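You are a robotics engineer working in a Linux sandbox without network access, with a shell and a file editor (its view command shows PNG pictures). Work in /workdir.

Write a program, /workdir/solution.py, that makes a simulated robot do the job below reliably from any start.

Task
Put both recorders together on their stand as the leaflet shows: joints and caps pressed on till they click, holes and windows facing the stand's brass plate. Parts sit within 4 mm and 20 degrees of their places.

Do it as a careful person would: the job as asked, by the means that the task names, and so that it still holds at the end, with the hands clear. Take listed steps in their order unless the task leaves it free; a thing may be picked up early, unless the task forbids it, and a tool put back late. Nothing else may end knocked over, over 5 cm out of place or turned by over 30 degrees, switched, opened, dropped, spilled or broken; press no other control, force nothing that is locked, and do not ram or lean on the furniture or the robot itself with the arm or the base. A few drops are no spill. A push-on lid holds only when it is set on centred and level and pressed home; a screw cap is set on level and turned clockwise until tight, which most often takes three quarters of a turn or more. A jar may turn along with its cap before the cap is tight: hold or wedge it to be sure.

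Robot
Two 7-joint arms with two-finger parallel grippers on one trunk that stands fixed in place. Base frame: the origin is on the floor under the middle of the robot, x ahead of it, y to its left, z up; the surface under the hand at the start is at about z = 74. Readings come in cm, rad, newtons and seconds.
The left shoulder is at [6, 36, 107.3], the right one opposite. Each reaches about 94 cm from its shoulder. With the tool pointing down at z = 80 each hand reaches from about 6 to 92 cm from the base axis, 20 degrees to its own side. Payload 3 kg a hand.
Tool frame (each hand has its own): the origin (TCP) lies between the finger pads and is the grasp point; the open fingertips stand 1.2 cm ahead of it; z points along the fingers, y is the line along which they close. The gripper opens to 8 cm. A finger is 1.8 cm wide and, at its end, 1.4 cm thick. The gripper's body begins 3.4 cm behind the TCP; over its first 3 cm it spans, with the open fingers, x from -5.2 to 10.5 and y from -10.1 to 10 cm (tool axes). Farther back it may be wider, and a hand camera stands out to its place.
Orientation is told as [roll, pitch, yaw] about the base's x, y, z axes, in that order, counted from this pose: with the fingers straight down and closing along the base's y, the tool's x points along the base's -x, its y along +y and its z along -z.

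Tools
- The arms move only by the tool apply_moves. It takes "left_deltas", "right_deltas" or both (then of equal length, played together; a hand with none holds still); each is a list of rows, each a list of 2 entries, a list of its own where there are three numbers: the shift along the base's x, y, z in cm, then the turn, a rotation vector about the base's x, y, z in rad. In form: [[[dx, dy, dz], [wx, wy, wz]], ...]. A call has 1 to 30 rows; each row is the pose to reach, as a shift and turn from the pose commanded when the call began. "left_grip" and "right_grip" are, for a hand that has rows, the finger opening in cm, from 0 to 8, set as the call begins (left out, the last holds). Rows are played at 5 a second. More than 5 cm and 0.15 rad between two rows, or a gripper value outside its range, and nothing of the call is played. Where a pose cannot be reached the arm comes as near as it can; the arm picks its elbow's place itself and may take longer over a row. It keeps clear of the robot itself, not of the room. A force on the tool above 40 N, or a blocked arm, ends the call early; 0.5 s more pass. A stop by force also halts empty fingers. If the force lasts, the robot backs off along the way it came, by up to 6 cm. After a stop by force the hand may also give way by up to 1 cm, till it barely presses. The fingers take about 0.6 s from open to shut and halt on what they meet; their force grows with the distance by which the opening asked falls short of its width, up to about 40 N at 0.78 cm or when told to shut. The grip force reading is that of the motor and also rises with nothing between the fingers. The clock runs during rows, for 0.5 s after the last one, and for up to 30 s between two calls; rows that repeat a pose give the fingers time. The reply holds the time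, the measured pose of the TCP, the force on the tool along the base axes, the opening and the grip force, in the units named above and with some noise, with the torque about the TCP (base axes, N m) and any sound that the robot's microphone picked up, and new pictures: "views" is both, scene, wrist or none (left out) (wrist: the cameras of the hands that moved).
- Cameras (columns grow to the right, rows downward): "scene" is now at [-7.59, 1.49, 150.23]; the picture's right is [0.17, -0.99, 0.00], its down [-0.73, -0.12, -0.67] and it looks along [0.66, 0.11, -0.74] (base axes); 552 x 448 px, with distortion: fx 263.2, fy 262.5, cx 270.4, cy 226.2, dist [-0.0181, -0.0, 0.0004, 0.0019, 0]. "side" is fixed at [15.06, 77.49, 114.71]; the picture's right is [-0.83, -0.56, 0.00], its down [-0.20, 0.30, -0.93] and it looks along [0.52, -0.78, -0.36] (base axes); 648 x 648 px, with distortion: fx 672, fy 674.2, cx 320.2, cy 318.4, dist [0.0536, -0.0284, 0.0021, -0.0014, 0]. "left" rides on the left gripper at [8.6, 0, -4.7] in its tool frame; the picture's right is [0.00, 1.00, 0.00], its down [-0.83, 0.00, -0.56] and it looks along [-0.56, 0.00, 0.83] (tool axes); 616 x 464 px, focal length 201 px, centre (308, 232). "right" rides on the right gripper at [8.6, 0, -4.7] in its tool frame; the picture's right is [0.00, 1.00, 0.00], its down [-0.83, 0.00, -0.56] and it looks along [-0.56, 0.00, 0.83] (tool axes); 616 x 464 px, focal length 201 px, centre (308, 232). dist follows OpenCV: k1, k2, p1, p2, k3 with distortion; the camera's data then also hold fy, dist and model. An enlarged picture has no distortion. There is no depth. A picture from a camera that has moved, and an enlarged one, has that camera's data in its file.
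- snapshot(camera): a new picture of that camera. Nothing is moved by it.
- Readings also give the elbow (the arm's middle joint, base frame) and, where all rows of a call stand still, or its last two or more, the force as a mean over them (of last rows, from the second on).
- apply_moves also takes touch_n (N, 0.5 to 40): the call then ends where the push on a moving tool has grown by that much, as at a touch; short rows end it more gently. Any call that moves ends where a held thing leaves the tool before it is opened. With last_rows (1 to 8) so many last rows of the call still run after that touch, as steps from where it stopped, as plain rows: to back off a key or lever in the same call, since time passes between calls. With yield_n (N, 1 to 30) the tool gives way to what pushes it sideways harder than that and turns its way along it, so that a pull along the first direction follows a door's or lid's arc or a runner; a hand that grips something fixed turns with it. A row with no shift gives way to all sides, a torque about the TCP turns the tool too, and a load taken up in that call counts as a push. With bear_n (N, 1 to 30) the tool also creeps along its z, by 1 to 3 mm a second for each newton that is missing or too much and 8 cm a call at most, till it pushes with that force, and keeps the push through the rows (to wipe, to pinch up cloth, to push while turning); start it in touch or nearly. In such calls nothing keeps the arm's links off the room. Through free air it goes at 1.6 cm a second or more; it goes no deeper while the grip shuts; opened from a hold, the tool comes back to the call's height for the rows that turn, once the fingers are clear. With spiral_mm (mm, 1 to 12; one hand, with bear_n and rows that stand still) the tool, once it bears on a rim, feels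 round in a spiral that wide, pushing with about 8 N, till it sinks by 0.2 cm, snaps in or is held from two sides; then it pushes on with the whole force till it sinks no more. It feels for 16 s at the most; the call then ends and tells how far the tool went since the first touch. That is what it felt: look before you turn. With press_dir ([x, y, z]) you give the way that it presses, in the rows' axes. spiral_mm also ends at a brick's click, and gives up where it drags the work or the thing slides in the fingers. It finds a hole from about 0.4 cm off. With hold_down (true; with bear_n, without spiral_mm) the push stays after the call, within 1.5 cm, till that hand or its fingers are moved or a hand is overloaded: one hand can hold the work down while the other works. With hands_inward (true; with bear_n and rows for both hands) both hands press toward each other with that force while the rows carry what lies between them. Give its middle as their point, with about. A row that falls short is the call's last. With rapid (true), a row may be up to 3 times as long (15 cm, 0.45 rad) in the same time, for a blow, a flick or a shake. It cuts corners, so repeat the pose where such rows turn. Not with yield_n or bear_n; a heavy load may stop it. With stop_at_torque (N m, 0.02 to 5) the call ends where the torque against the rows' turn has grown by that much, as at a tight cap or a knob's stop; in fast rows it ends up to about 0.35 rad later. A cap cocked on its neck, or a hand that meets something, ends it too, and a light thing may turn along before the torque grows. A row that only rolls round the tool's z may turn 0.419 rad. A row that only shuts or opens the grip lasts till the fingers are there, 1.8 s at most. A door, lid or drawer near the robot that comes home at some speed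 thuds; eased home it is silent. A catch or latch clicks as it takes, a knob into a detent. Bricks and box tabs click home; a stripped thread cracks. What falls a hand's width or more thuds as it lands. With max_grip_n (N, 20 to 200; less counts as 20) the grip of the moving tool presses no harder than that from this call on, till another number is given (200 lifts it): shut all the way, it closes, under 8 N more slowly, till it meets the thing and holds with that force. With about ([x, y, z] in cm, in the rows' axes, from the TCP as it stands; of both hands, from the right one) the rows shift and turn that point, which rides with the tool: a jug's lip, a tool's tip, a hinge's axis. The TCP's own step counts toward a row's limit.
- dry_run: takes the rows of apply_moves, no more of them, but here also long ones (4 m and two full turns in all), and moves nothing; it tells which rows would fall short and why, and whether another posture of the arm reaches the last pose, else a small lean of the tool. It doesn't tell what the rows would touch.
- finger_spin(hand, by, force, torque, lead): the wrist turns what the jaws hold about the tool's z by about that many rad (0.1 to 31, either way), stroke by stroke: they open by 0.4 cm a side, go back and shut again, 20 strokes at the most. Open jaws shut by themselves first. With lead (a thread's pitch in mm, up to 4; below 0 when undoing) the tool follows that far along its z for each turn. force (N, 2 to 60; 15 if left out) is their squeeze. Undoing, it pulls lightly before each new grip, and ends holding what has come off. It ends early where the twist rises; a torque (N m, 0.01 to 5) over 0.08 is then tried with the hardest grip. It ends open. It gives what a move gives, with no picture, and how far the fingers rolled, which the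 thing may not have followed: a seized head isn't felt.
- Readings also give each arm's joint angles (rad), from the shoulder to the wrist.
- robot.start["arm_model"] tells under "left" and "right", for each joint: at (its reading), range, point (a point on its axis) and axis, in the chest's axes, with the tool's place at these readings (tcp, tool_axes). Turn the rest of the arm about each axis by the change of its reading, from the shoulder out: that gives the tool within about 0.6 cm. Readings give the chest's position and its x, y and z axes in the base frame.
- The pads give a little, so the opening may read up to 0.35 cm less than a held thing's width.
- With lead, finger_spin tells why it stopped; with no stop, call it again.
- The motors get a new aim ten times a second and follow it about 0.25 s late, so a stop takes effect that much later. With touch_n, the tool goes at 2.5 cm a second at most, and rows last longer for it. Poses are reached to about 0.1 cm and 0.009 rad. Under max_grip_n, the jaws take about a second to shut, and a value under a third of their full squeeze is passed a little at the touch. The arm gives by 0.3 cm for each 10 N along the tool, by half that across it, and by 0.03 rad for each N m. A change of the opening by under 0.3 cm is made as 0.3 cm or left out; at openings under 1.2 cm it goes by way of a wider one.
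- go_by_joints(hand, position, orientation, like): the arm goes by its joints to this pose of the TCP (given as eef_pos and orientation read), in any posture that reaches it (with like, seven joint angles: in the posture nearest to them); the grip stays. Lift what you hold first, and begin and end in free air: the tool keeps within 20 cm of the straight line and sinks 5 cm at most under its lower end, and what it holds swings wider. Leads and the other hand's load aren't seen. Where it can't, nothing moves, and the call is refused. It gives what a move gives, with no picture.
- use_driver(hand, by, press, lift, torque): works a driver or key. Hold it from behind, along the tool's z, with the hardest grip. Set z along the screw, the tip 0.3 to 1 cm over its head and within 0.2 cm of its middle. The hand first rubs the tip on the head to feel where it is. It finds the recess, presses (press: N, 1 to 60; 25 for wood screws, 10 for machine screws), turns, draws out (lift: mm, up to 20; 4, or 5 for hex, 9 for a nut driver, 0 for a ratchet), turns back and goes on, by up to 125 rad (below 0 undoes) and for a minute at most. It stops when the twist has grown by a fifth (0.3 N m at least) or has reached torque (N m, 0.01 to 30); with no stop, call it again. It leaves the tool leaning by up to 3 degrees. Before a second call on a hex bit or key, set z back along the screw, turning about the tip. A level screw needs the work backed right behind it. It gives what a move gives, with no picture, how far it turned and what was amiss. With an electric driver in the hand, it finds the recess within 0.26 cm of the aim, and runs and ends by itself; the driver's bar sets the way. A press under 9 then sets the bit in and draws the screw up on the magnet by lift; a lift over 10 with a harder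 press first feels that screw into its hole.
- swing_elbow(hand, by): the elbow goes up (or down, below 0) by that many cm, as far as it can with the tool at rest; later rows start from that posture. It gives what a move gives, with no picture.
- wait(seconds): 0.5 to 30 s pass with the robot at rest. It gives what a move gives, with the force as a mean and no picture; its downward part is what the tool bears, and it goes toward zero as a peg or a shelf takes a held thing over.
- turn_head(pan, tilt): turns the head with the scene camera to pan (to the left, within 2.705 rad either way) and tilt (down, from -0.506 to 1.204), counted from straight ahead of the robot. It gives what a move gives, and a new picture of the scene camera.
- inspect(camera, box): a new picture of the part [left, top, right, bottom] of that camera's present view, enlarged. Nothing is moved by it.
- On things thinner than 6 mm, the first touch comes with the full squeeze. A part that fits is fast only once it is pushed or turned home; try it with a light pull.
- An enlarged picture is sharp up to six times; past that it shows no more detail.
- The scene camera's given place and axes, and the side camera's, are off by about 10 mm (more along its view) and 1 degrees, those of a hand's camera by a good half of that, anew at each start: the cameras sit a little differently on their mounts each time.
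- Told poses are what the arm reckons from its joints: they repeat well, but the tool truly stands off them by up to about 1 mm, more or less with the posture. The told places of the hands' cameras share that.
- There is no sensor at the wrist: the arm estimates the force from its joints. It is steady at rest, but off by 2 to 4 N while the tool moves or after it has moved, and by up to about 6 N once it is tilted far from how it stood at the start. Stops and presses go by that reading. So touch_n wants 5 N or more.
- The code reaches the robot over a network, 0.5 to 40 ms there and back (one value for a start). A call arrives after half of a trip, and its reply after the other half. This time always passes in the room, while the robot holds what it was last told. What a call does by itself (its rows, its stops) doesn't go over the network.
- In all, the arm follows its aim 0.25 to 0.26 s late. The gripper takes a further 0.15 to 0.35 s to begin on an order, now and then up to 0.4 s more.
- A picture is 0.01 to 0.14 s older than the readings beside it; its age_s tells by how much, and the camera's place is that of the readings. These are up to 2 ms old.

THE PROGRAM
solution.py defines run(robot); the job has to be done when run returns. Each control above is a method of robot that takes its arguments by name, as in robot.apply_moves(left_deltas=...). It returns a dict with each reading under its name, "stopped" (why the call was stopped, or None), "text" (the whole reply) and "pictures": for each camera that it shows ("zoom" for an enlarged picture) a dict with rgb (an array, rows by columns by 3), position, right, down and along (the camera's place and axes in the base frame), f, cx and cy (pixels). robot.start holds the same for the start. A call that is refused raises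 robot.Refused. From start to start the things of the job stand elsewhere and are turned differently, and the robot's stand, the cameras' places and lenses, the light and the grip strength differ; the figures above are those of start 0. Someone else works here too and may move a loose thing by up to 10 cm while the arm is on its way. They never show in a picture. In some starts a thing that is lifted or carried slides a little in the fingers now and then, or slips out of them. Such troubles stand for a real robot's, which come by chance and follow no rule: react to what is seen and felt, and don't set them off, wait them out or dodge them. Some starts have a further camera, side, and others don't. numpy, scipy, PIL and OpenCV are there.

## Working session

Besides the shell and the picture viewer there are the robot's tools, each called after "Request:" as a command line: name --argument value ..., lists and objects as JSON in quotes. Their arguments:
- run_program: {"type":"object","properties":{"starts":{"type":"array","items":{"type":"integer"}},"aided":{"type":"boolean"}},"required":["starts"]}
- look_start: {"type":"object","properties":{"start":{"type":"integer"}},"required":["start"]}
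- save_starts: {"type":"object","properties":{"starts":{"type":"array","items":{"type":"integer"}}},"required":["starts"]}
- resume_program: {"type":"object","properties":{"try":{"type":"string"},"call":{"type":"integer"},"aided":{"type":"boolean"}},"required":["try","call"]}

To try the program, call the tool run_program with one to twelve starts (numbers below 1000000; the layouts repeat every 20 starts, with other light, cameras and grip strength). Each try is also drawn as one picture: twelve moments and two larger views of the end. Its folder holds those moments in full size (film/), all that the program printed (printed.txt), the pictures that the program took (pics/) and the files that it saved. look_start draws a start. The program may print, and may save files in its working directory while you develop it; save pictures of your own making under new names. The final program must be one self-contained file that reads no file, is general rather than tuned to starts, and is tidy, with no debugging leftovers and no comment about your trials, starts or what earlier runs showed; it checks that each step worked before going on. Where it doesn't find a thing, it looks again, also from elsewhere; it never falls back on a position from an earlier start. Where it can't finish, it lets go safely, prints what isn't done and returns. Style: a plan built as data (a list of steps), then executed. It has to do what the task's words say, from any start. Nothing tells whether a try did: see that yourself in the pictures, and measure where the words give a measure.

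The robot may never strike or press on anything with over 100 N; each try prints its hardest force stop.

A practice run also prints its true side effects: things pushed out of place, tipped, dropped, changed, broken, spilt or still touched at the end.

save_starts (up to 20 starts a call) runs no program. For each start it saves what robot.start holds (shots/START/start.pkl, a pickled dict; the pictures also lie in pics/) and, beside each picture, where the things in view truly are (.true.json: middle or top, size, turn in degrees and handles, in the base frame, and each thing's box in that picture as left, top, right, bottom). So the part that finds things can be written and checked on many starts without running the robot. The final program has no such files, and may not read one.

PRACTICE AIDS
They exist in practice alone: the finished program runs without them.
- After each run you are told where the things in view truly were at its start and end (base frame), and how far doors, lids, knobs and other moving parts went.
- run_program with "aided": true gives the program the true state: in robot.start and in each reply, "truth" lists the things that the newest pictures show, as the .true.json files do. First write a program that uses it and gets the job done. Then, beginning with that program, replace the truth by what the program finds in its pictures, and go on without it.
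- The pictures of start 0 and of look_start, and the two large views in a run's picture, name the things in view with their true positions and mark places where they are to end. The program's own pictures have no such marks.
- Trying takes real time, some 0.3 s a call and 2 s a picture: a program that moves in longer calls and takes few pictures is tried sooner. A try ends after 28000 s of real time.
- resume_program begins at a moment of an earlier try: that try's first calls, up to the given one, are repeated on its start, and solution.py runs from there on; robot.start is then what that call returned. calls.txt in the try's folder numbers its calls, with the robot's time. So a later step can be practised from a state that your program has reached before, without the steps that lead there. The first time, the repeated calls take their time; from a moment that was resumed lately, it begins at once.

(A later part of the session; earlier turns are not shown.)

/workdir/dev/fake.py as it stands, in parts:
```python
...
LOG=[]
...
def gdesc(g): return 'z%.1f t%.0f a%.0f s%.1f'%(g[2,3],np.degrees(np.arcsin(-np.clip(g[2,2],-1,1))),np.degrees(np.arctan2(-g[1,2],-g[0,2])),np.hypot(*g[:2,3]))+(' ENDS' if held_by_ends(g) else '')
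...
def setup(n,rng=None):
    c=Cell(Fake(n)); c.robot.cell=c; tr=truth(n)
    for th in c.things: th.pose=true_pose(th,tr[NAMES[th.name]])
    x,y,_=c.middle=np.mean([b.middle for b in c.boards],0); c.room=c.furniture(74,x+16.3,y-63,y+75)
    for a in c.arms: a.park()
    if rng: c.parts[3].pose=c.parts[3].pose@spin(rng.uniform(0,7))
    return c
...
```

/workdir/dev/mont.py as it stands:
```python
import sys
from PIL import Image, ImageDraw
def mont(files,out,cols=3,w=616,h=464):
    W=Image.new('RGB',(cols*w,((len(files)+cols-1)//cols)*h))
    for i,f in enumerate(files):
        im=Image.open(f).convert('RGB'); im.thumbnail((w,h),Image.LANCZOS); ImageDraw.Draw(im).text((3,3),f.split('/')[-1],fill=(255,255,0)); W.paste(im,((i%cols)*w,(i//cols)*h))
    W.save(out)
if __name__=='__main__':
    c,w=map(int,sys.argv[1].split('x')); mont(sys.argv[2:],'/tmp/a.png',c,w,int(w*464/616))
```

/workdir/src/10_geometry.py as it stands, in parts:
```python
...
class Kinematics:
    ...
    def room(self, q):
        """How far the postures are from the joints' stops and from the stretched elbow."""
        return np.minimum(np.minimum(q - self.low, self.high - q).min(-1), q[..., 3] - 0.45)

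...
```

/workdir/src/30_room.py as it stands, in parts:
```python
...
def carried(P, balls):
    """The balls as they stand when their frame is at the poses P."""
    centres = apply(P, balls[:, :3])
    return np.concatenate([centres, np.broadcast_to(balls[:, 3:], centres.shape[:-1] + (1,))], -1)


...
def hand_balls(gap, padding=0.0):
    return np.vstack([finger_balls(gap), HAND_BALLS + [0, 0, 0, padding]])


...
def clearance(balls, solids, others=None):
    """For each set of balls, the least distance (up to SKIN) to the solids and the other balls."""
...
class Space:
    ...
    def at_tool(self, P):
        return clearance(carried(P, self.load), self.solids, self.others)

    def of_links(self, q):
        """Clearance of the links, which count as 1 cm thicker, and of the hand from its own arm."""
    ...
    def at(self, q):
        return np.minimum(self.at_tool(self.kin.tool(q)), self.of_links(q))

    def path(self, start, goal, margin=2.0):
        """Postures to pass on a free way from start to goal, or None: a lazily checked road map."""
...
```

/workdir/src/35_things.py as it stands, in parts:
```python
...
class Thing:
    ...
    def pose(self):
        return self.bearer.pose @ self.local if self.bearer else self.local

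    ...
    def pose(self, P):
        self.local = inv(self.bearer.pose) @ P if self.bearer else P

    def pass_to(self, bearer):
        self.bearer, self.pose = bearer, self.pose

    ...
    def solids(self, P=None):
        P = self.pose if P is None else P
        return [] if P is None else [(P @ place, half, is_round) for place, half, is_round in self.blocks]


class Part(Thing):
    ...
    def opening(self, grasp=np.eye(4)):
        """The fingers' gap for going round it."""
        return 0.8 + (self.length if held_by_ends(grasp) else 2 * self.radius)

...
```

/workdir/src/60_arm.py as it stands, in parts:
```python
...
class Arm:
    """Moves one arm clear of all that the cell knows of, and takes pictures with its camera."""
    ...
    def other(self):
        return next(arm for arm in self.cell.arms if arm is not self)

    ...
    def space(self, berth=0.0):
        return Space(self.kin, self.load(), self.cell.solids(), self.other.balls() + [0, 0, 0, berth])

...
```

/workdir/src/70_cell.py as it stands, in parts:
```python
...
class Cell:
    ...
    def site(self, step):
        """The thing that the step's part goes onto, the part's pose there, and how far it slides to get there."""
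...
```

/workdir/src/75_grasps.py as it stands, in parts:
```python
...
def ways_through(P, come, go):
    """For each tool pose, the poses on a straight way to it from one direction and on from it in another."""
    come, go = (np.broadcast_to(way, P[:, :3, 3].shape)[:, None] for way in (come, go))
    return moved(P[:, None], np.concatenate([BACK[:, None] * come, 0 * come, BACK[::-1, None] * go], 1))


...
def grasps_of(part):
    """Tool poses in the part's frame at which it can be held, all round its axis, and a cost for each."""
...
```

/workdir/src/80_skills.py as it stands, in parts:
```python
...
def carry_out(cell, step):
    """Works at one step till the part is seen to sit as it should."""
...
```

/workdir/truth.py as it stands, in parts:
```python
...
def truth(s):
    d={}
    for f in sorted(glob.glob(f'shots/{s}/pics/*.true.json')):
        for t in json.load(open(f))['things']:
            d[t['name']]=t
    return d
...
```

```bash
cd /workdir; cat src/75_grasps.py src/80_skills.py src/90_plan.py
```

```text
# ---------------------------------------------------------------- choosing grasps

BACK = np.array([7, 4.5, 3, 2, 1.2, 0.6])       # distances at which the way to a grasp is checked
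STANDOFF = BACK[0]
TILTS = np.radians([-90, -60, -45, -30, -15, 0, 15, 30, 45, 60, 90])
TURNS = spin(np.arange(24) * np.pi / 12)
WRIST_BALLS = np.array([(0, 0, -17, 6), (0, 0, -23, 8)])
EASY = 6.0      # placings that cost less are not weighed against a change of hands


def ways_through(P, come, go):
    """For each tool pose, the poses on a straight way to it from one direction and on from it in another."""
    come, go = (np.broadcast_to(way, P[:, :3, 3].shape)[:, None] for way in (come, go))
    return moved(P[:, None], np.concatenate([BACK[:, None] * come, 0 * come, BACK[::-1, None] * go], 1))


def all_round(part, grasps):
    """The grasps turned about the part's axis by steps, beginning with its uppermost side."""
    uppermost = spin(np.arctan2(part.pose[2, 1], part.pose[2, 0]))
    return ((uppermost @ TURNS)[:, None] @ np.array(grasps)).reshape(-1, 4, 4)


def grasps_of(part):
    """Tool poses in the part's frame at which it can be held, all round its axis, and a cost for each."""
    grasps, costs = [], []
    for site, tilt, flip, shallow in product(part.sites, TILTS, (1, -1), (0, 0.45, 0.78)):
        ahead = -np.array([np.cos(tilt), 0, np.sin(tilt)])
        grasp = frame(ahead, flip * np.cross(Y, ahead), site * Z)
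        contact = 0.1 * np.sum(2 * part.radius_at(site + np.linspace(-0.8, 0.8, 17)) > part.width_at(grasp) - 0.1)
        grasp = grasp @ shift(z=-shallow)
        spare = clearance(carried(grasp, HAND_BALLS), [], part.balls())
        if spare > 0.3 and not (shallow and abs(tilt) > 1.1):
            grasps.append(grasp)
            costs.append(1.7 - contact + 5 * shallow ** 2 + max(0, 1.2 - spare) + 0.08 * abs(site - part.pivot)
                         + 0.4 * abs(np.sin(2 * tilt)))
    return all_round(part, grasps), np.tile(costs, len(TURNS))


def rate_picking(arm, part, grasps):
    P = part.pose @ grasps
    costs, starts = arm.rate(ways_through(P, -P[:, :3, 2], Z), part.opening(grasps[0]), arm.cell.solids(part))
    return costs + 4 * abs(P[:, 2, 1]), starts


def rate_placing(arm, part, goal, grasps):
    """Costs of setting the part on its goal with each grasp, and the postures above it."""
    P = goal @ grasps
    costs, starts = arm.rate(ways_through(P, Z, -P[:, :3, 2]), part.opening(), arm.cell.solids(part))
    fingers = carried(grasps, finger_balls(part.opening()))
    costs[(fingers[..., 2] - np.minimum(fingers[..., 3], 0.9)).min(1) < 0.15] = np.inf
    return costs, starts


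def plan_placing(arm, goal, any_turn):
    """The cheapest way to set the held part down as it is held: (cost, the part's pose, the posture above it)."""
    turns = TURNS if any_turn else TURNS[:1]
    costs, starts = rate_placing(arm, arm.held, goal, turns @ inv(arm.held.local))
    best = costs.argmin()
    return costs[best], goal @ turns[best], starts[best]


def plan_handover(giver, part, given, grasps, costs):
    """The cheapest way for the other hand to take the part with one of the grasps:
    (cost, that grasp, the giver's posture, the taker's posture before it), or None."""
    cell, taker = giver.cell, giver.other
    hand = np.vstack([hand_balls(part.opening(), 0.4), finger_balls(part.opening() - 1.2), WRIST_BALLS])
    swept = np.array([shift(z=-back) for back in (0, 1, 2.5, STANDOFF)])
    in_the_way = carried(given @ swept, hand).reshape(-1, 4)
    usable = np.flatnonzero(np.isfinite(costs))
    spare = clearance(carried(grasps[usable], hand), [], in_the_way[:len(hand)])
    costs = (costs[usable] + 2 * np.maximum(0, 2.5 - spare) + 2 * grasps[usable, :3, 2] @ given[:3, 2])[spare > 0.35]
    usable = usable[spare > 0.35]
    plans = []
    for k in np.argsort(costs)[:60:3]:
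        taken = grasps[usable[k]]
        if clearance(carried(taken @ swept, hand), [], in_the_way).min() < 0.3:
            continue
        spots = cell.middle * X + [-14, 0, TABLE + 20] + cell.rng.uniform(-1, 1, (300, 3)) * [6, 8, 7]
        H = pose(Rotation.random(300, cell.rng).as_matrix(), spots) @ shift(z=-(given[2, 3] + taken[2, 3]) / 2)
        H = H[((H @ taken - H @ given)[:, 1, 2] * giver.side > 0.3)
              & (clearance(carried(H, part.balls()), cell.solids(part)) > 3)]
        giving, give_at = giver.rate(ways_through(H @ given, 0 * Z, -(H @ given)[:, :3, 2]), part.opening(), cell.solids(part), 2.5)
        taking, take_at = taker.rate(ways_through(H @ taken, -(H @ taken)[:, :3, 2], 0 * Z), part.opening(), cell.solids(part), 2.5)
        for n in np.argsort(giving + taking)[:8]:
            if np.isfinite(giving[n] + taking[n]):
                postures = {giver: give_at[n], taker: taker.kin.follow(take_at[n], H[n] @ taken)[0][0]}
                if all(Space(arm.kin, hand, [], arm.other.balls(postures[arm.other], hand_balls(4))).of_links(q) > 2
                       for arm, q in postures.items()):
                    plans.append((costs[k] + giving[n] + taking[n], taken, give_at[n], take_at[n]))
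                    break
        if len(plans) == 3:
            break
    return min(plans, key=lambda plan: plan[0], default=None)


def placing_costs(arm, part, goal, grasps, wanted, any_turn):
    """The costs of placing with the wanted ones of all the grasps, if need be in the turn that suits best."""
    wanted, costs = wanted.reshape(len(TURNS), -1), np.full(len(grasps), np.inf)
    rated = np.flatnonzero(wanted.any(0) & (np.arange(len(TURNS)) % 2 == 0)[:, None] if any_turn else wanted)
    costs[rated] = rate_placing(arm, part, goal, grasps[rated])[0]
    return np.tile(costs.reshape(wanted.shape).min(0), len(TURNS)) if any_turn else costs


def taking_costs(arm, part, goal, grasps, flaws):
    return flaws + placing_costs(arm, part, goal, grasps, flaws < 2.5, not part.keyed)


def plan_picking_by_ends(cell, part):
    """For a short part that is hemmed in, and has to be laid somewhere else first."""
    grasps = all_round(part, [frame(-X, flip * Y, part.pivot * Z) @ shift(z=-shallow)
                              for flip in (1, -1) for shallow in (0.45, 0.78)])
    costs, starts = zip(*(rate_picking(arm, part, grasps) for arm in cell.arms))
    if part.length > 7 or not np.isfinite(costs).any():
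        raise Trouble(f"the fingers cannot get at the {part.name}")
    a, g = divmod(np.argmin(costs), len(grasps))
    return cell.arms[a], grasps[g], starts[a][g]


def plan_picking(cell, part, goal, loose_fit):
    """The arm, the grasp and the posture before it with which the part gets to its goal most easily."""
    grasps, flaws = grasps_of(part)
    picking, starts = zip(*(rate_picking(arm, part, grasps) for arm in cell.arms))
    picking = np.array(picking) + flaws
    if not np.isfinite(picking).any():
        return plan_picking_by_ends(cell, part)
    options = [(picking.min() + 100, picking.argmin())]

    def weigh_placing(any_turn, extra):
        placing = np.array([placing_costs(arm, part, goal, grasps, costs < picking.min() + 8, any_turn)
                            for arm, costs in zip(cell.arms, picking)])
        total = picking + placing + 4 * (placing > EASY) + extra
        options.append((total.min(), total.argmin()))

    weigh_placing(not part.marks, 0)
    if loose_fit and part.marks and min(options)[0] > picking.min() + EASY:
        weigh_placing(True, 2 * EASY)
    if min(options)[0] > picking.min() + (4 if loose_fit else 1) * EASY:
        taking = [taking_costs(arm.other, part, goal, grasps, flaws) for arm in cell.arms]
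        tried, enough = [], len(options) + 2
        for flat in np.argsort(picking.ravel())[:np.isfinite(picking).sum()]:
            a, g = divmod(flat, len(grasps))
            if len(tried) < 6 and len(options) < enough and all(a != b or abs(grasps[g] - grasps[h]).max() > 0.7 for b, h in tried):
                tried.append((a, g))
                if plan := plan_handover(cell.arms[a], part, grasps[g], grasps, taking[a]):
                    options.append((picking[a, g] + plan[0] + 3, flat))
    a, g = divmod(min(options)[1], len(grasps))
    return cell.arms[a], grasps[g], starts[a][g]


def plan_setting_down(arm):
    """A free place on the table for the held part: (the tool's pose there, the posture above it)."""
    cell, part, count = arm.cell, arm.held, 1500
    spots = cell.middle + cell.rng.uniform(-1, 1, (count, 3)) * [16, 36, 0] - 6 * X
    toward_hand = np.arctan2(*-inv(part.local)[1::-1, 2])
    rests = np.array([frame(X, Z, (-part.pivot, 0, part.radius)) @ spin(-toward_hand), pose()])
    upright = cell.rng.random(count) < 0.3
    H = pose(rot(2, cell.rng.uniform(0, 2 * np.pi, count)), spots) @ rests[upright.astype(int)]
    free = clearance(carried(H, part.balls()), cell.solids()[1:]) > 3.5
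    P = H[free] @ inv(part.local)
    costs, starts = arm.rate(ways_through(P, Z, -P[:, :3, 2]), part.opening(inv(part.local)), cell.solids(), 0.02)
    costs += upright[free] * (part.length - 8)
    if not np.isfinite(costs).any():
        raise Trouble(f"there is no place to set the {part.name} down")
    return P[costs.argmin()], starts[costs.argmin()]


# ---------------------------------------------------------------- handling the parts

STIFFNESS = 25.0    # N for each cm that the arm is sent on against a stop


def recognised(thing):
    """Whether the last fit bore the thing out, both along and across it."""
    borne, seen = thing.tally
    return thing.support > 0.6 and (borne + 4 > 0.45 * seen).all()


def check_hold(arm):
    """Looks how the part sits in the fingers now; tells how far its ends have slid."""
    part = arm.held
    scan, before, ends = arm.look(part.ends), part.pose, part.ends
    fit([(scan, part)], {part: doubt_of(part, 0.15)}, (0.4, 0.2, 0.1))
    if not recognised(part):
        slides = arm.cell.rng.uniform(-1, 1, (3000, 6)) * [3.5, 0, 2, 0, 0.7, 0] * arm.cell.rng.random((3000, 1))
        slid = arm.pose @ pose(rot(1, slides[:, 4]), slides[:, :3]) @ inv(arm.pose) @ before
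        if not settle(part, [scan], [before, *promising(part, [scan], slid, 3, arm.cell.rng)]):
            part.pose = before
    return norm(part.ends - ends, axis=1).max()


def take(arm, part, grasp):
    """From the standoff: looks whether the part is still there, goes in and shuts the fingers on it."""
    for back in (STANDOFF, 2.5):
        arm.glide(part.pose @ grasp @ shift(z=-back))
        before = part.pose
        fit([(arm.look(part.ends), part)], {part: doubt_of(part, 0.12)}, (0.4, 0.2, 0.1))
        if not recognised(part):
            part.pose, amiss = before, "is not where it was"
            break
    else:
        amiss = "could not be reached"
        if arm.glide(part.pose @ grasp, pace=0.4, touch_n=8):
            arm.grip(0)
            if abs(arm.gap + 0.15 - part.width_at(grasp)) < 0.3:
                return part.pass_to(arm)
            amiss = "is not between the fingers as it should be"
            arm.grip(part.opening(grasp))
    arm.glide(part.pose @ grasp @ shift(z=-STANDOFF))
    raise Trouble(f"the {part.name} {amiss}")


def withdraw(arm, gap):
    arm.grip(gap)
    arm.glide(arm.pose @ shift(z=-STANDOFF), pace=1.0)


def let_go(arm):
    part = arm.held
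    gap = part.opening(inv(part.local))
    part.pass_to(None)
    withdraw(arm, gap)


def fetch(cell, step, part):
    arm, grasp, posture = plan_picking(cell, part, cell.site(step)[1], not step.clicks)
    arm.other.park()
    arm.grip(part.opening(grasp))
    arm.travel([posture])
    take(arm, part, grasp)
    arm.glide(moved(arm.pose, STANDOFF * Z), pace=1.0)
    check_hold(arm)


def hand_over(giver, grasp, giving, taking):
    part, taker = giver.held, giver.other
    taker.park()
    giver.travel([giving])
    if check_hold(giver) < 0.5:
        gap = part.opening(inv(part.local))
        taker.grip(part.opening(grasp))
        taker.travel([taking])
        take(taker, part, grasp)
        withdraw(giver, gap)


def set_down(arm):
    """Lays the held part on a free place of the table."""
    P, posture = plan_setting_down(arm)
    arm.other.park()
    arm.travel([posture])
    arm.glide(moved(P, 1.5 * Z))
    arm.glide(P, pace=0.2, touch_n=6)
    let_go(arm)


def press(arm, seat, step, depth):
    """Pushes the tool down to the pose seat, till the joint clicks or stands firm, and takes the load off again;
    tells whether the part has gone on rather than come to rest on a rim."""
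    at_rest = arm.force
    arm.glide(moved(seat, (0.9 if step.clicks else 0.2) * Z), pace=0.3, touch_n=6)
    aim, clicked = arm.pose[2, 3], False
    while aim > seat[2, 3] - 3:
        aim -= 0.2
        clicked = "snap" in (reply := arm.rows([[0, 0, -0.2, 0, 0, 0]] * 3))["text"]
        push, short = (arm.force - at_rest)[2], arm.pose[2, 3] - seat[2, 3]
        if reply["stopped"]:
            aim = arm.pose[2, 3]
        if clicked or reply["stopped"] or push > (33 if step.clicks and short < depth - 0.45 else 11):
            break
    arm.rows([[0, 0, (arm.pose[2, 3] - aim) * share, 0, 0, 0] for share in (0.5, 1, 1)])
    return clicked or short < depth - 0.45


def measure(scans, part, base):
    """Fits a part and the thing under it together, for where they are to each other; tells whether both showed."""
    before = part.pose, base.pose
    fit(list(product(scans, (part, base))), {part: doubt_of(part, 0.2), base: doubt_of(base, 0.12)},
        (0.5, 0.25, 0.1), cameras=(0.05, 0.001))
    if recognised(part) and recognised(base):
        return True
    part.pose, base.pose = before
    return False


def mount(arm, step, place, posture, any_turn):
    """Takes the held part over its place, measures it there with both cameras, and sets it on."""
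    cell, part, helper = arm.cell, arm.held, arm.other
    base, _, depth = cell.site(step)
    helper.park()
    arm.travel([posture])
    if check_hold(arm) > 0.6:
        return
    arm.glide(moved(place, (depth + 1.3) * Z) @ inv(part.local))
    sight = np.vstack([part.ends, place[:3, 3] + [[0, 0, depth - 0.5], [0, 0, -1.5 * step.clicks]]])
    scans, ways = [arm.look(sight)], []
    for way in (part.pose[:3, 0], unit(at(helper.kin.tool(helper.rest), 0 * Z) - sight[0]) * [1, 1, 0]):
        ways.append(helper.bring_camera(sight, way + 0.3 * Z, 20 + 0.6 * part.length, ways))
        scans.append(helper.look(sight))
    if not measure(scans, part, base):
        arm.glide(moved(arm.pose, 4 * Z))
        raise Trouble(f"the {part.name} and its place could not be measured")
    if part.keyed and not part.marks and (find_marks(part, scans) or step.clicks):
        return
    goal = cell.site(step)[1]
    seat = frame(Z, (part.pose if any_turn else goal)[:3, 0], goal[:3, 3]) @ inv(part.local)
    above = moved(seat, (depth + 0.7) * Z)
    if norm(above[:3, 3] - arm.pose[:3, 3]) > 1.5 or norm(rotvec(above[:3, :3] @ arm.pose[:3, :3].T)) > 0.15:
        return
    if not arm.glide(above, pace=0.3) or not arm.glide(above) or not press(arm, seat, step, depth):
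        arm.glide(moved(above, 2 * Z), pace=0.5)
        raise Trouble(f"the {part.name} did not go onto its place")
    let_go(arm)
    part.pose = frame(Z, part.pose[:3, 0], goal[:3, 3])
    return [helper.look(sight), arm.look(sight)]


def deliver(arm, step):
    """Takes the held part one move nearer to its place; returns pictures of it if that has set it there."""
    part, goal = arm.held, arm.cell.site(step)[1]
    cost, place, posture = plan_placing(arm, goal, not part.marks)
    options = [(cost + 4 * (cost > EASY), mount, (step, place, posture, not part.marks)), (100, set_down, ())]
    if cost > EASY and not step.clicks:
        cost, place, posture = plan_placing(arm, goal, True)
        options.append((cost + 2 * EASY, mount, (step, place, posture, True)))
    if cost > EASY and not held_by_ends(inv(part.local)):
        grasps, flaws = grasps_of(part)
        costs = taking_costs(arm.other, part, goal, grasps, flaws)
        if plan := plan_handover(arm, part, inv(part.local), grasps, costs):
            options.append((plan[0] + 3, hand_over, plan[1:]))
    _, move, arguments = min(options, key=lambda option: option[0])
    return move(arm, *arguments)


def misfit(part, goal):
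    """How far the part is from its goal: sideways, in height, in lean and in turn."""
    off = inv(goal) @ part.pose
    return norm(off[:2, 3]), off[2, 3], angle_between(off[:3, 2], Z), abs(np.arctan2(off[1, 0], off[0, 0])) * part.keyed


def carry_out(cell, step):
    """Works at one step till the part is seen to sit as it should."""
    part, troubles, scans = cell.part(step.part), 0, None
    for _ in range(30):
        try:
            if part.bearer:
                scans = deliver(part.bearer, step)
                continue
            if not (scans and measure(scans, part, cell.site(step)[0]) and (part.marks or not part.keyed)):
                scans = cell.examine(part, cell.site(step)[1])
            aside, height, lean, turn = misfit(part, cell.site(step)[1])
            if aside < 0.3 and abs(height) < 0.25 and lean < 0.08 and turn < 0.2:
                return part.pass_to(cell.stand)
            scans = None
            fetch(cell, step, part)
        except Trouble as trouble:
            print(f"{part.name}: {trouble}")
            scans, troubles = None, troubles + 1
            if troubles > 6:
                break
    raise Trouble(f"the {part.name} could not be put on the {step.onto}")


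# ---------------------------------------------------------------- the plan

@dataclass
class Step:
    """One picture of the leaflet: a part goes onto a peg of the stand or onto another part."""
    part: str
    onto: str
    height: float = 0.0     # of the part's lower end above that of the part under it
    clicks: bool = True


PLAN = [Step("cream body", "thin peg", clicks=False),
        Step("cream head", "cream body", 15.69),
        Step("cream cap", "cream head", 6.78),
        Step("brown foot", "thick peg", clicks=False),
        Step("brown body", "brown foot", 4.525),
        Step("brown head", "brown body", 16.4),
        Step("brown cap", "brown head", 8.88)]


def run(robot):
    cell, to_do = Cell(robot), list(PLAN)
    try:
        cell.get_bearings()
        while to_do:
            carry_out(cell, to_do[0])
            print(f"The {to_do[0].part} sits on the {to_do.pop(0).onto}.")
    except Trouble as trouble:
        print(f"Stopped: {trouble}. Not put on: {', '.join(step.part for step in to_do)}.")
    for arm in sorted(cell.arms, key=lambda arm: arm.held is None):
        try:
            if arm.held:
                set_down(arm)
            arm.park()
        except Trouble as trouble:
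            print(f"The {arm.name} hand is not clear: {trouble}.")
```

```bash
cd /workdir; cat dev/ed.py dev/mk.sh dev/log.py dev/lib.py dev/sv.py dev/fake.py truth.py; ls runs dev
```

```text
def sub(f,a,b,n=1):
    import glob
    f=glob.glob('/workdir/src/%s*'%f)[0] if not f.startswith('/') else f
    s=open(f).read(); assert a in s,(f,a); open(f,'w').write(s.replace(a,b,n))
#!/bin/sh
# mk.sh X.py [last module]: experiment build
cd /workdir; cat $(ls src/[0-9]*.py | awk -v m="src/${2:-99}" '$0<m') dev/log.py dev/$1 > solution.py

# ======== development log
import pickle as _pk, time as _time, traceback as _tb, warnings as _w
np.set_printoptions(precision=3, suppress=True, linewidth=170)
def dump(name, obj): _pk.dump(obj, open(name + '.pkl', 'wb'))
import glob,pickle,sys,time,warnings
warnings.simplefilter('ignore')
for _f in sorted(glob.glob('/workdir/src/[0-9]*.py')): exec(compile(open(_f).read(),_f,'exec'))
from PIL import Image
np.set_printoptions(precision=3,suppress=True,linewidth=170)
def overlay(view,bodies,scale=1,reach=.1,gamma=.75):
    im=(255*(np.clip(view.rgb,0,255)/255.)**gamma).astype(np.uint8); im=cv2.resize(im,None,fx=scale,fy=scale,interpolation=cv2.INTER_CUBIC)
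    for b in bodies:
        l=Lines(view,b,reach)
        if not len(l.points): continue
        off,tr=l.matched(np.zeros(len(l.points)),np.maximum(2.5,.035/l.size))
        for p,n,t in zip(l.start,l.normal,tr):
            a=((p+.5)*scale-.5); tt=n[::-1]*[1,-1]*2
            cv2.line(im,tuple(np.rint((a-tt)*16).astype(int)),tuple(np.rint((a+tt)*16).astype(int)),(0,255,0) if t>.2 else (255,0,0),1,cv2.LINE_AA,4)
    return im
def sheet(ims,out='/tmp/a.png',cols=3,w=616):
    h=int(w*464/616); W=Image.new('RGB',(cols*w,((len(ims)+cols-1)//cols)*h))
    for i,im in enumerate(ims):
        im=Image.fromarray(im); im.thumbnail((w,h),Image.LANCZOS); W.paste(im,((i%cols)*w,(i//cols)*h))
    W.save(out)
from lib import *
NAMES={'cream body':'cream body joint','cream head':'cream head joint','brown body':'brown body joint','brown head':'brown head joint','brown foot':'brown foot joint','cream cap':'cream mouthpiece cap','brown cap':'brown mouthpiece cap','stand':'recorder stand','sopranino board':'sopranino parts board','descant board':'descant parts board'}
def mkview(p,err):
    v=View(dict(rgb=p['rgb'],f=p['f'],cx=p['centre'][0]+.5,cy=p['centre'][1]+.5),p['told'],err); v.screens=[(None,s) for s in p['screens']]; return v
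def true_pose(thing,t):
    c=np.array(t['centre']); a=np.radians(t['yaw'])
    if not isinstance(thing,Part): return pose(rot(2,a),[c[0],c[1],74])
    return pose(rot(2,a)@rot(0,np.radians(t['tilt'])*(-1 if 'body' in thing.name or 'head' in thing.name else 1))@rot(2,-np.pi/2),c)@shift(z=-thing.length/2)
def world(tr):
    tr={t['name']:t for t in tr} if isinstance(tr,list) else tr
    things=[make_stand()]+make_boards()+make_parts()
    for th in things: th.pose=true_pose(th,tr[NAMES[th.name]]) if NAMES[th.name] in tr else None
    return things
SURVEYS=sorted(glob.glob('/workdir/runs/01[345]_*/survey.pkl'))
"""planning only: kinematic fake robot, truth in place of vision"""
from sv import *
import lib
sys.path.insert(0,'/workdir'); import os; os.chdir('/workdir')
from truth import truth
class Fake:
    class Refused(Exception): pass
    def __init__(s,n):
        s.start=pickle.load(open(f'/workdir/shots/{n}/start.pkl','rb')); s.r={k:v for k,v in s.start.items() if k!='pictures'}; s.n=0; s.worst=9
    def set(s,h,P,q): s.r=dict(s.r); s.r[h+'_eef_pos']=P[:3,3].tolist(); s.r[h+'_orientation']=to_angles(P); s.r[h+'_joint angles']=list(q); s.n+=1; return s.r
    def go_by_joints(s,hand,position,orientation,like): return s.set(hand,from_angles(position,orientation),like)
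    def apply_moves(s,**k):
        arm=[a for a in s.cell.arms if a.name+'_deltas' in k][0]; d=k[arm.name+'_deltas'][-1]; P=arm.pose; P=pose(twist([0,0,0,*d[1]])[:3,:3]@P[:3,:3],P[:3,3]+d[0])
        q,ok=arm.kin.follow(arm.q,P)
        if not ok[0]: print('   glide fails')
        r=s.set(arm.name,P,q[0])
        if arm.name+'_grip' in k:
            g=k[arm.name+'_grip']
            if g==0: p=min((p for p in s.cell.parts if p.bearer is not s.cell.stand),key=lambda p:norm(p.middle-P[:3,3])-.5*p.length*(norm(np.cross(p.pose[:3,2],p.middle-P[:3,3]))<1)); g=p.width_at(inv(p.pose)@P)-.15
            r[arm.name+'_finger_gap']=g
        return r
LOG=[]
def nofit(pairs,doubts,*a,**k):
    for t in doubts: t.tally=np.full((2,3),50.)
def nopress(arm,seat,*a): arm.glide(seat); return True
lib.fit=nofit; lib.press=nopress; Arm.look=lambda *a,**k:1
def noexamine(c,part,goal): part.marks=part.keyed; return [1]
Cell.examine=noexamine
def gdesc(g): return 'z%.1f t%.0f a%.0f s%.1f'%(g[2,3],np.degrees(np.arcsin(-np.clip(g[2,2],-1,1))),np.degrees(np.arctan2(-g[1,2],-g[0,2])),np.hypot(*g[:2,3]))+(' ENDS' if held_by_ends(g) else '')
def spy(name,f):
    o=getattr(lib,name)
    def w(*a): LOG.append(f(*a)); return o(*a)
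    setattr(lib,name,w)
spy('take',lambda a,p,g:'take %s %s'%(a.name[0],gdesc(g))); spy('set_down',lambda a:'SETDOWN'); spy('mount',lambda a,st,pl,po,t:'mount'+'*'*(t and a.held.keyed))
def setup(n,rng=None):
    c=Cell(Fake(n)); c.robot.cell=c; tr=truth(n)
    for th in c.things: th.pose=true_pose(th,tr[NAMES[th.name]])
    x,y,_=c.middle=np.mean([b.middle for b in c.boards],0); c.room=c.furniture(74,x+16.3,y-63,y+75)
    for a in c.arms: a.park()
    if rng: c.parts[3].pose=c.parts[3].pose@spin(rng.uniform(0,7))
    return c
if __name__=='__main__':
  for n in map(int,sys.argv[1:]):
    c=setup(n%20,np.random.default_rng(n)); print('layout',n)
    for st,part in zip(PLAN,c.parts):
      LOG.clear(); t0=time.time()
      try: lib.carry_out(c,st)
      except Trouble as e: print('  !!',e); part.bearer=None; part.pose=c.site(st)[1]; part.pass_to(c.stand)
      if len(LOG)>2 or time.time()-t0>5: print('  %-10s'%part.name,', '.join(LOG),' t %.1f'%(time.time()-t0),flush=True)
    print('  calls',c.robot.n)
import json,glob,pickle
def truth(s):
    d={}
    for f in sorted(glob.glob(f'shots/{s}/pics/*.true.json')):
        for t in json.load(open(f))['things']:
            d[t['name']]=t
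    return d
if __name__=='__main__':
  for s in range(20):
    st=pickle.load(open(f'shots/{s}/start.pkl','rb'))
    print('---',s,list(st['pictures']),st['left_eef_pos'],st['right_eef_pos'],st['chest position'],st['head pan, tilt'])
    for n,t in sorted(truth(s).items()):
        print('  %-24s'%n,t['centre'],t['size'],t['yaw'],t['tilt'],t['foot_top_z'])
dev:
ba.py
ba2.py
ba3.py
ba4.py
ba5.py
ba5b.py
cams012.pkl
cur.py
e1.py
e2.py
e3.py
e4.py
e5.py
e6.py
e7.py
e8.py
ed.py
errs.pkl
fake.py
geo.py
home.py
lib.py
log.py
mk.sh
mont.py
par.json
par_new.json
q.py
rect.py
s1.py
sv.py
t.py
t2.py
x0.py
xlib.py
xlib2.py

runs:
002_start0
003_start4
004_start0
005_start0
006_start0
007_start0
008_start0
009_start0
010_start0
011_start0
012_start0
012_start3
013_start1
013_start2
014_start23
014_start24
014_start25
014_start26
014_start27
014_start28
014_start29
014_start30
014_start31
014_start32
014_start33
014_start34
015_start20
015_start35
015_start36
015_start37
015_start38
015_start39
```

View /workdir/start0/pics/000_scene.png

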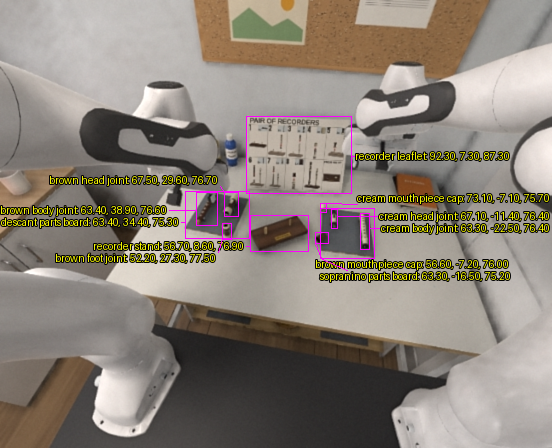

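```bash
cd /workdir/dev; cat > f2.py <<'E'
from fake import *
import traceback
ot=Arm.travel
def tr(s,goals):
    try: return ot(s,goals)
    except Trouble:
        sp=s.space(); st=[f.name for f in traceback.extract_stack()][-4:-1]
        print('   NOWAY',st,'goals',len(goals),'start room tool %.2f links %.2f'%(sp.at_tool(s.pose),sp.of_links(s.q)),'jr %.2f'%s.kin.room(s.q),[ '%.2f'%sp.at(g) for g in goals], 'q',s.q,'p',s.pose[:3,3],'other',s.other.pose[:3,3]); raise
Arm.travel=tr
for n in map(int,sys.argv[1:]):
    c=setup(n%20,np.random.default_rng(n)); print('layout',n)
    for st,part in zip(PLAN,c.parts):
      LOG.clear(); t0=time.time()
      try: lib.carry_out(c,st)
      except Trouble as e: print('  !!',e); part.bearer=None; part.pose=c.site(st)[1]; part.pass_to(c.stand)
      if len(LOG)>2 or time.time()-t0>5: print('  %-10s'%part.name,', '.join(LOG),' t %.1f'%(time.time()-t0),flush=True)
E
(timeout 500 python f2.py 2 7 8 9 > /tmp/o1 2>&1 &  timeout 500 python f2.py 11 12 13 16 > /tmp/o2 2>&1; wait); cat /tmp/o1 /tmp/o2 | uniq | cut -c1-260 | awk '!s[$0]++' | head -80
```

```text
layout 2
   NOWAY ['w', 'mount', 'bring_camera'] goals 0 start room tool 4.00 links 3.00 jr 0.46 [] q [ 0.019 -0.694 -0.065  2.574 -0.044  1.261 -0.017] p [ 40.    38.   112.28] other [ 70.617   4.577 112.275]
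brown cap: the left arm finds no free way
  brown cap  take r z1.8 t-0 a180 s0.4, mount, mount  t 2.1
layout 7
   NOWAY ['carry_out', 'fetch', 'park'] goals 1 start room tool 0.19 links 2.13 jr 0.29 ['3.00'] q [ 0.449  0.583 -0.468  2.75   2.077  2.068  0.316] p [ 42.186 -19.072  87.401] other [53.841  0.243 93.437]
brown head: the right arm finds no free way
  !! the brown head could not be put on the brown body
  brown head   t 12.4
layout 8
   NOWAY ['w', 'mount', 'bring_camera'] goals 0 start room tool 4.00 links 3.00 jr 0.46 [] q [ 0.019 -0.694 -0.065  2.574 -0.044  1.261 -0.017] p [ 39.99  38.   112.29] other [ 68.117   3.332 104.906]
cream cap: the left arm finds no free way
  !! the cream cap could not be put on the cream head
  cream cap  take r z2.4 t15 a180 s0.4, mount, mount, mount, mount, mount, mount, mount  t 3.1
layout 9
   NOWAY ['carry_out', 'fetch', 'park'] goals 1 start room tool 4.00 links 2.69 jr 0.58 ['3.00'] q [ 1.373  1.143 -0.542  1.129 -0.978  2.096 -1.075] p [ 52.82   -5.81  100.863] other [ 58.589 -10.744 122.557]
  !! the brown cap could not be put on the brown head
  brown cap    t 19.5
layout 11
   NOWAY ['w', 'mount', 'bring_camera'] goals 0 start room tool 4.00 links 3.00 jr 0.46 [] q [ 0.019 -0.694 -0.065  2.574 -0.044  1.261 -0.017] p [ 40.   -38.02 112.3 ] other [66.293  0.851 85.85 ]
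brown foot: the right arm finds no free way
  brown foot take l z4.8 t-0 a128 s0.8, mount*, mount*, take l z4.8 t90 a-45 s0.0, mount  t 3.2
layout 12
   NOWAY ['w', 'mount', 'bring_camera'] goals 0 start room tool 4.00 links 3.00 jr 0.46 [] q [ 0.019 -0.694 -0.065  2.574 -0.044  1.261 -0.017] p [ 40.01  38.   112.31] other [ 70.577  -9.175 103.84 ]
  cream cap  take r z1.4 t-0 a180 s0.8, mount, mount, mount, mount, mount  t 1.7
  brown body take l z8.4 t-0 a-0 s0.0, take r z15.3 t-0 a-150 s0.0, mount  t 5.0
  brown head take l z5.2 t-15 a-0 s0.0, take r z8.6 t-0 a-150 s0.0, mount  t 5.6
layout 13
  cream body take r z9.5 t-0 a-0 s0.0, mount*, take l z11.9 t30 a45 s0.0, mount  t 5.0
  cream head take r z0.8 t-0 a-0 s0.0, take l z6.3 t-0 a180 s0.0, mount  t 9.1
   NOWAY ['w', 'mount', 'bring_camera'] goals 0 start room tool 4.00 links 3.00 jr 0.46 [] q [ 0.019 -0.694 -0.065  2.574 -0.044  1.261 -0.017] p [ 40.01 -38.01 112.3 ] other [72.711 -2.3   85.85 ]
  brown foot take l z4.8 t60 a-165 s0.0, mount, mount, mount, mount  t 2.7
  brown body take l z8.4 t-0 a-0 s0.0, take r z15.3 t-0 a-150 s0.0, mount  t 4.6
  brown head take l z5.2 t-15 a-0 s0.0, take r z8.6 t15 a165 s0.0, mount  t 4.7
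layout 16
  cream cap  take r z0.3 t-0 a180 s0.4, take l z2.7 t60 a-90 s0.2, mount  t 5.0
   NOWAY ['carry_out', 'fetch', 'park'] goals 1 start room tool 4.00 links 2.60 jr 0.56 ['3.00'] q [ 1.373  1.17  -0.582  1.106 -0.884  2.192 -1.092] p [ 51.274  -3.82  100.747] other [ 62.121  -4.316 116.106]
  brown cap    t 19.2
```

```bash
cd /workdir; cat > /tmp/l.py <<'E'
import sys; sys.path.insert(0,'/workdir')
from truth import truth
import numpy as np
for s in range(20):
    t=truth(s); m=(np.array(t['sopranino parts board']['centre'])+t['descant parts board']['centre'])/2
    l=t['recorder leaflet']
    print(s,np.round(m[:2],1),'leaflet',np.round(np.array(l['centre'])-m,1),l['size'],l['yaw'],l['tilt'],'| stand',np.round(np.array(t['recorder stand']['centre'])-m,1)[:2],'| caps',[np.round(np.array(t[k]['centre'])-m,1).tolist() for k in ('cream mouthpiece cap','brown mouthpiece cap','brown foot joint')])
print(sorted({k for s in range(20) for k in truth(s)}))
E
python /tmp/l.py; ls shots/10/pics; ls runs/014_start30 runs/014_start30/pics
```

```text
0 [63.4  9. ] leaflet [29.  -1.6 12. ] [42.0, 19.3, 26.5] -83.0 0 | stand [-6.6 -0.3] | caps [[9.8, -16.0, 0.5], [-6.7, -16.2, 0.8], [-11.1, 18.4, 2.2]]
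1 [74.5  3.9] leaflet [25.6 -6.9 12. ] [42.0, 19.3, 26.5] -90.0 0 | stand [-3.2  1.1] | caps [[-1.0, -11.3, -0.2], [3.1, -12.0, 0.5], [-3.1, 33.2, 2.2]]
000_left.json
000_left.png
000_left.true.json
000_right.json
000_right.png
000_right.true.json
000_scene.json
000_scene.png
000_scene.true.json
000_side.json
000_side.png
000_side.true.json
runs/014_start30:
calls.txt
film
film.png
pics
printed.txt
solution.py
survey.pkl

runs/014_start30/pics:
000_left.json
000_left.png
000_right.json
000_right.png
000_scene.json
000_scene.png
000_side.json
000_side.png
003_zoom.json
003_zoom.png
006_zoom.json
006_zoom.png
009_zoom.json
009_zoom.png
012_zoom.json
012_zoom.png
014_zoom.json
014_zoom.png
016_zoom.json
016_zoom.png
021_zoom.json
021_zoom.png
024_zoom.json
024_zoom.pngTraceback (most recent call last):
  File "/tmp/l.py", line 6, in <module>
    l=t['recorder leaflet']
      ~^^^^^^^^^^^^^^^^^^^^
KeyError: 'recorder leaflet'
```

```bash
cd /workdir; sed -i "s/l=t\['recorder leaflet'\]/l=t.get('recorder leaflet',dict(centre=m,size=0,yaw=0,tilt=0))/" /tmp/l.py; python /tmp/l.py; cd dev; python mont.py 2x616 ../runs/014_start30/pics/0{09,12,14,16}_zoom.png
```

```text
0 [63.4  9. ] leaflet [29.  -1.6 12. ] [42.0, 19.3, 26.5] -83.0 0 | stand [-6.6 -0.3] | caps [[9.8, -16.0, 0.5], [-6.7, -16.2, 0.8], [-11.1, 18.4, 2.2]]
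1 [74.5  3.9] leaflet [25.6 -6.9 12. ] [42.0, 19.3, 26.5] -90.0 0 | stand [-3.2  1.1] | caps [[-1.0, -11.3, -0.2], [3.1, -12.0, 0.5], [-3.1, 33.2, 2.2]]
2 [76.7 -1.1] leaflet [0. 0. 0.] 0 0 0 | stand [-1.1  3.3] | caps [[2.5, -15.2, 0.2], [-11.6, -24.7, 0.8], [-6.8, 18.9, 2.2]]
3 [59.6  4.8] leaflet [27.4 -2.6 12. ] [42.0, 19.3, 26.5] -87.0 0 | stand [-0.1  3.6] | caps [[10.5, -25.6, 0.5], [-6.8, -21.5, 0.8], [6.7, 12.0, 0.2]]
4 [68.6  0.7] leaflet [0. 0. 0.] 0 0 0 | stand [-5.4  0.1] | caps [[-5.1, -16.7, 0.5], [-13.9, -26.0, 0.5], [-7.9, 12.0, 1.7]]
5 [75.   0.8] leaflet [0. 0. 0.] 0 0 0 | stand [-9.9  0.2] | caps [[7.5, -28.0, 0.5], [1.5, -27.4, 0.8], [7.0, 33.2, 2.2]]
6 [ 59.1 -10.2] leaflet [0. 0. 0.] 0 0 0 | stand [-2.8  3.1] | caps [[1.2, -11.0, -0.2], [-8.5, -23.7, 0.8], [-11.5, 13.0, 0.2]]
7 [60.6  8.2] leaflet [0. 0. 0.] 0 0 0 | stand [-2.4 -1.5] | caps [[-20.6, -30.2, -0.2], [6.3, -24.4, 0.8], [-5.2, 17.2, 2.2]]
8 [68.7  5. ] leaflet [0. 0. 0.] 0 0 0 | stand [-1.8  2.9] | caps [[-3.6, -14.8, 0.2], [-11.1, -17.0, 0.8], [-7.1, 16.9, 2.2]]
9 [67.6  0.4] leaflet [26.2 -8.  12. ] [42.0, 19.3, 26.5] -89.0 0 | stand [-8.2 -2.2] | caps [[-14.4, -15.2, -0.2], [5.4, -9.6, 0.2], [-7.2, 17.8, 2.2]]
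10 [75.  -4.8] leaflet [0. 0. 0.] 0 0 0 | stand [-5.4 -0.2] | caps [[10.2, -16.5, 0.2], [8.8, -26.8, 0.8], [-2.1, 14.3, 0.2]]
11 [69.1 -5. ] leaflet [0. 0. 0.] 0 0 0 | stand [1.3 2. ] | caps [[-9.5, -18.4, 0.5], [2.8, -26.6, 0.8], [7.0, 11.8, 0.2]]
12 [75.4 -9.5] leaflet [0. 0. 0.] 0 0 0 | stand [-8.6 -2.4] | caps [[-14.7, -18.5, -0.2], [10.3, -20.4, 0.5], [-8.2, 16.9, 2.2]]
13 [74.1  3.2] leaflet [0. 0. 0.] 0 0 0 | stand [-2.7 -0.6] | caps [[7.5, -23.2, 0.5], [-10.8, -22.6, 0.8], [-4.0, 22.4, 2.2]]
14 [63.2  7.9] leaflet [ 28.8 -13.8  12. ] [42.0, 19.3, 26.5] -96.0 0 | stand [-4.7 -3.2] | caps [[-0.5, -25.1, 0.5], [-11.9, -27.2, 0.5], [2.5, 8.6, 0.2]]
15 [70.1 -7. ] leaflet [0. 0. 0.] 0 0 0 | stand [-0.1 -0.2] | caps [[6.6, -23.4, 0.5], [-8.8, -14.6, 0.8], [0.5, 33.0, 2.2]]
16 [66.2  4. ] leaflet [26.6 -1.6 12. ] [42.0, 19.3, 26.5] -85.0 0 | stand [-8.5 -1.2] | caps [[2.4, -16.0, 0.5], [-11.0, -21.5, 0.8], [-3.3, 20.2, 2.2]]
17 [65.6  1.6] leaflet [27.3 -3.  12. ] [42.0, 19.3, 26.5] -89.0 0 | stand [-0.8  1.2] | caps [[-15.0, -23.2, -0.2], [7.9, -24.5, 0.8], [-4.5, 36.0, 0.2]]
18 [66.4 -6.2] leaflet [28.1 -3.  12. ] [42.0, 19.3, 26.5] -89.0 0 | stand [-2.7  2.1] | caps [[-14.9, -19.3, 0.2], [-6.6, -14.9, 0.5], [-5.3, 16.2, 2.2]]
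19 [61.1 -1.4] leaflet [0. 0. 0.] 0 0 0 | stand [-1.2  0.7] | caps [[-13.5, -20.2, 0.5], [-6.0, -20.0, 0.8], [-4.1, 23.6, 2.2]]
['black jotter', 'blue paint bottle', 'brown body joint', 'brown foot joint', 'brown head joint', 'brown mouthpiece cap', 'cream body joint', 'cream head joint', 'cream mouthpiece cap', 'descant parts board', 'orange jotter', 'recorder leaflet', 'recorder stand', 'red paint bottle', 'sopranino parts board', 'yellow paint bottle']
```

View /tmp/a.png

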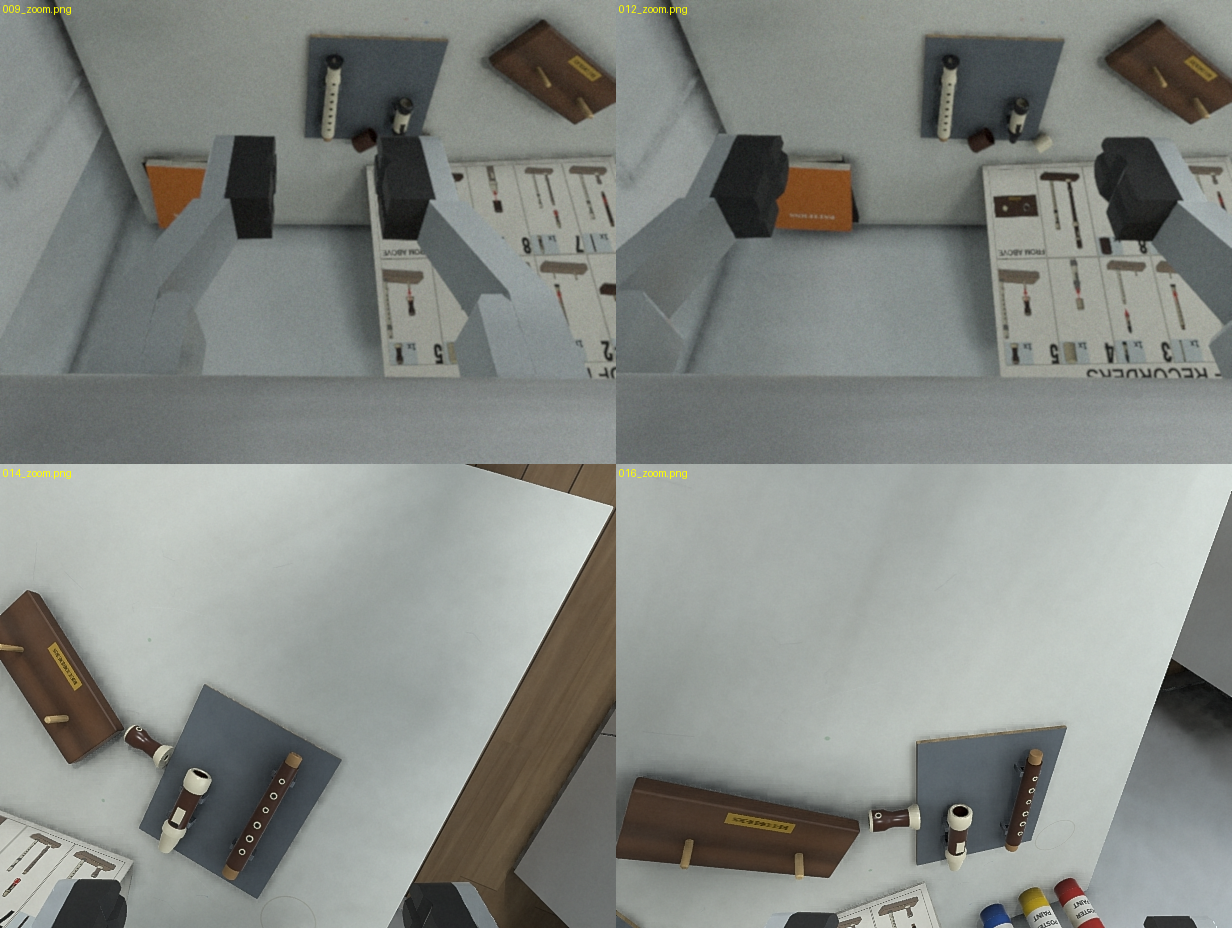

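```bash
cd /workdir/dev; cat > f3.py <<'E'
from fake import *
c=setup(10); p=c.part('cream cap'); print(p.pose, truth(10)['cream mouthpiece cap'], c.boards[0].pose, c.part('cream head').ends)
G,fl=grasps_of(p); P=p.pose@G; W=ways_through(P,-P[:,:3,2],Z); load=hand_balls(p.opening(),.4)
names={'table':c.room[:1],'leaf':c.room[1:3],**{t.name:t.solids() for t in c.things if t is not p}}
R={k:clearance(carried(W,load),s).min(1) for k,s in names.items()}
m=np.min(list(R.values()),0)
for i in np.argsort(-m)[:12]: print(gdesc(G[i]),'dir',P[i,:3,2],{k:round(float(v[i]),2) for k,v in R.items() if v[i]<.6})
E
python f3.py; python - <<'E'
from PIL import Image
im=Image.open('/workdir/runs/014_start30/pics/012_zoom.png').crop((330,80,480,190)).resize((900,660),Image.BICUBIC); im.save('/tmp/a.png')
E
```

```text
[[  0.143  -0.899  -0.414  85.76 ]
 [ -0.293  -0.438   0.85  -22.447]
 [ -0.946   0.     -0.326  75.84 ]
 [  0.      0.      0.      1.   ]] {'name': 'cream mouthpiece cap', 'centre': [85.2, -21.3, 75.4], 'size': [2.3, 2.2, 2.7], 'yaw': -154.0, 'tilt': 109, 'foot_top_z': [73.7, 77.1], 'box': [313, 300, 328, 320]} [[ -0.035   0.999   0.     74.7  ]
 [ -0.999  -0.035   0.    -31.4  ]
 [  0.      0.      1.     74.   ]
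 [  0.      0.      0.      1.   ]] [[ 74.353 -26.345  76.4  ]
 [ 83.247 -26.655  76.4  ]]
z2.5 t15 a180 s0.8 dir [ 0.245 -0.503 -0.829] {'table': 0.37, 'leaf': 0.52, 'sopranino board': 0.33}
z2.7 t30 a180 s0.7 dir [ 0.331 -0.678 -0.656] {'table': 0.26, 'leaf': 0.57, 'sopranino board': 0.33}
z2.9 t45 a180 s0.6 dir [ 0.394 -0.808 -0.438] {'table': 0.19, 'leaf': 0.27, 'sopranino board': 0.33}
z1.6 t15 a180 s0.8 dir [ 0.245 -0.503 -0.829] {'leaf': 0.29, 'sopranino board': 0.1}
z0.7 t30 a180 s0.7 dir [ 0.331 -0.678 -0.656] {'leaf': 0.08, 'sopranino board': 0.31}
z2.3 t-0 a180 s0.8 dir [ 0.143 -0.293 -0.946] {'table': 0.5, 'leaf': 0.06, 'sopranino board': 0.31}
z2.3 t-0 a180 s0.8 dir [ 0.143 -0.293 -0.946] {'table': 0.5, 'leaf': 0.06, 'sopranino board': 0.31}
z2.6 t45 a180 s0.3 dir [ 0.394 -0.808 -0.438] {'table': 0.05, 'leaf': 0.09, 'sopranino board': 0.06}
z2.4 t15 a180 s0.4 dir [ 0.245 -0.503 -0.829] {'table': 0.1, 'leaf': 0.34, 'sopranino board': 0.04}
z0.5 t15 a180 s0.8 dir [ 0.245 -0.503 -0.829] {'leaf': 0.03, 'sopranino board': 0.42}
z2.5 t30 a180 s0.4 dir [ 0.331 -0.678 -0.656] {'table': 0.05, 'leaf': 0.38, 'sopranino board': 0.02}
z1.7 t30 a180 s0.7 dir [ 0.331 -0.678 -0.656] {'table': 0.57, 'leaf': 0.34, 'sopranino board': -0.03}
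```

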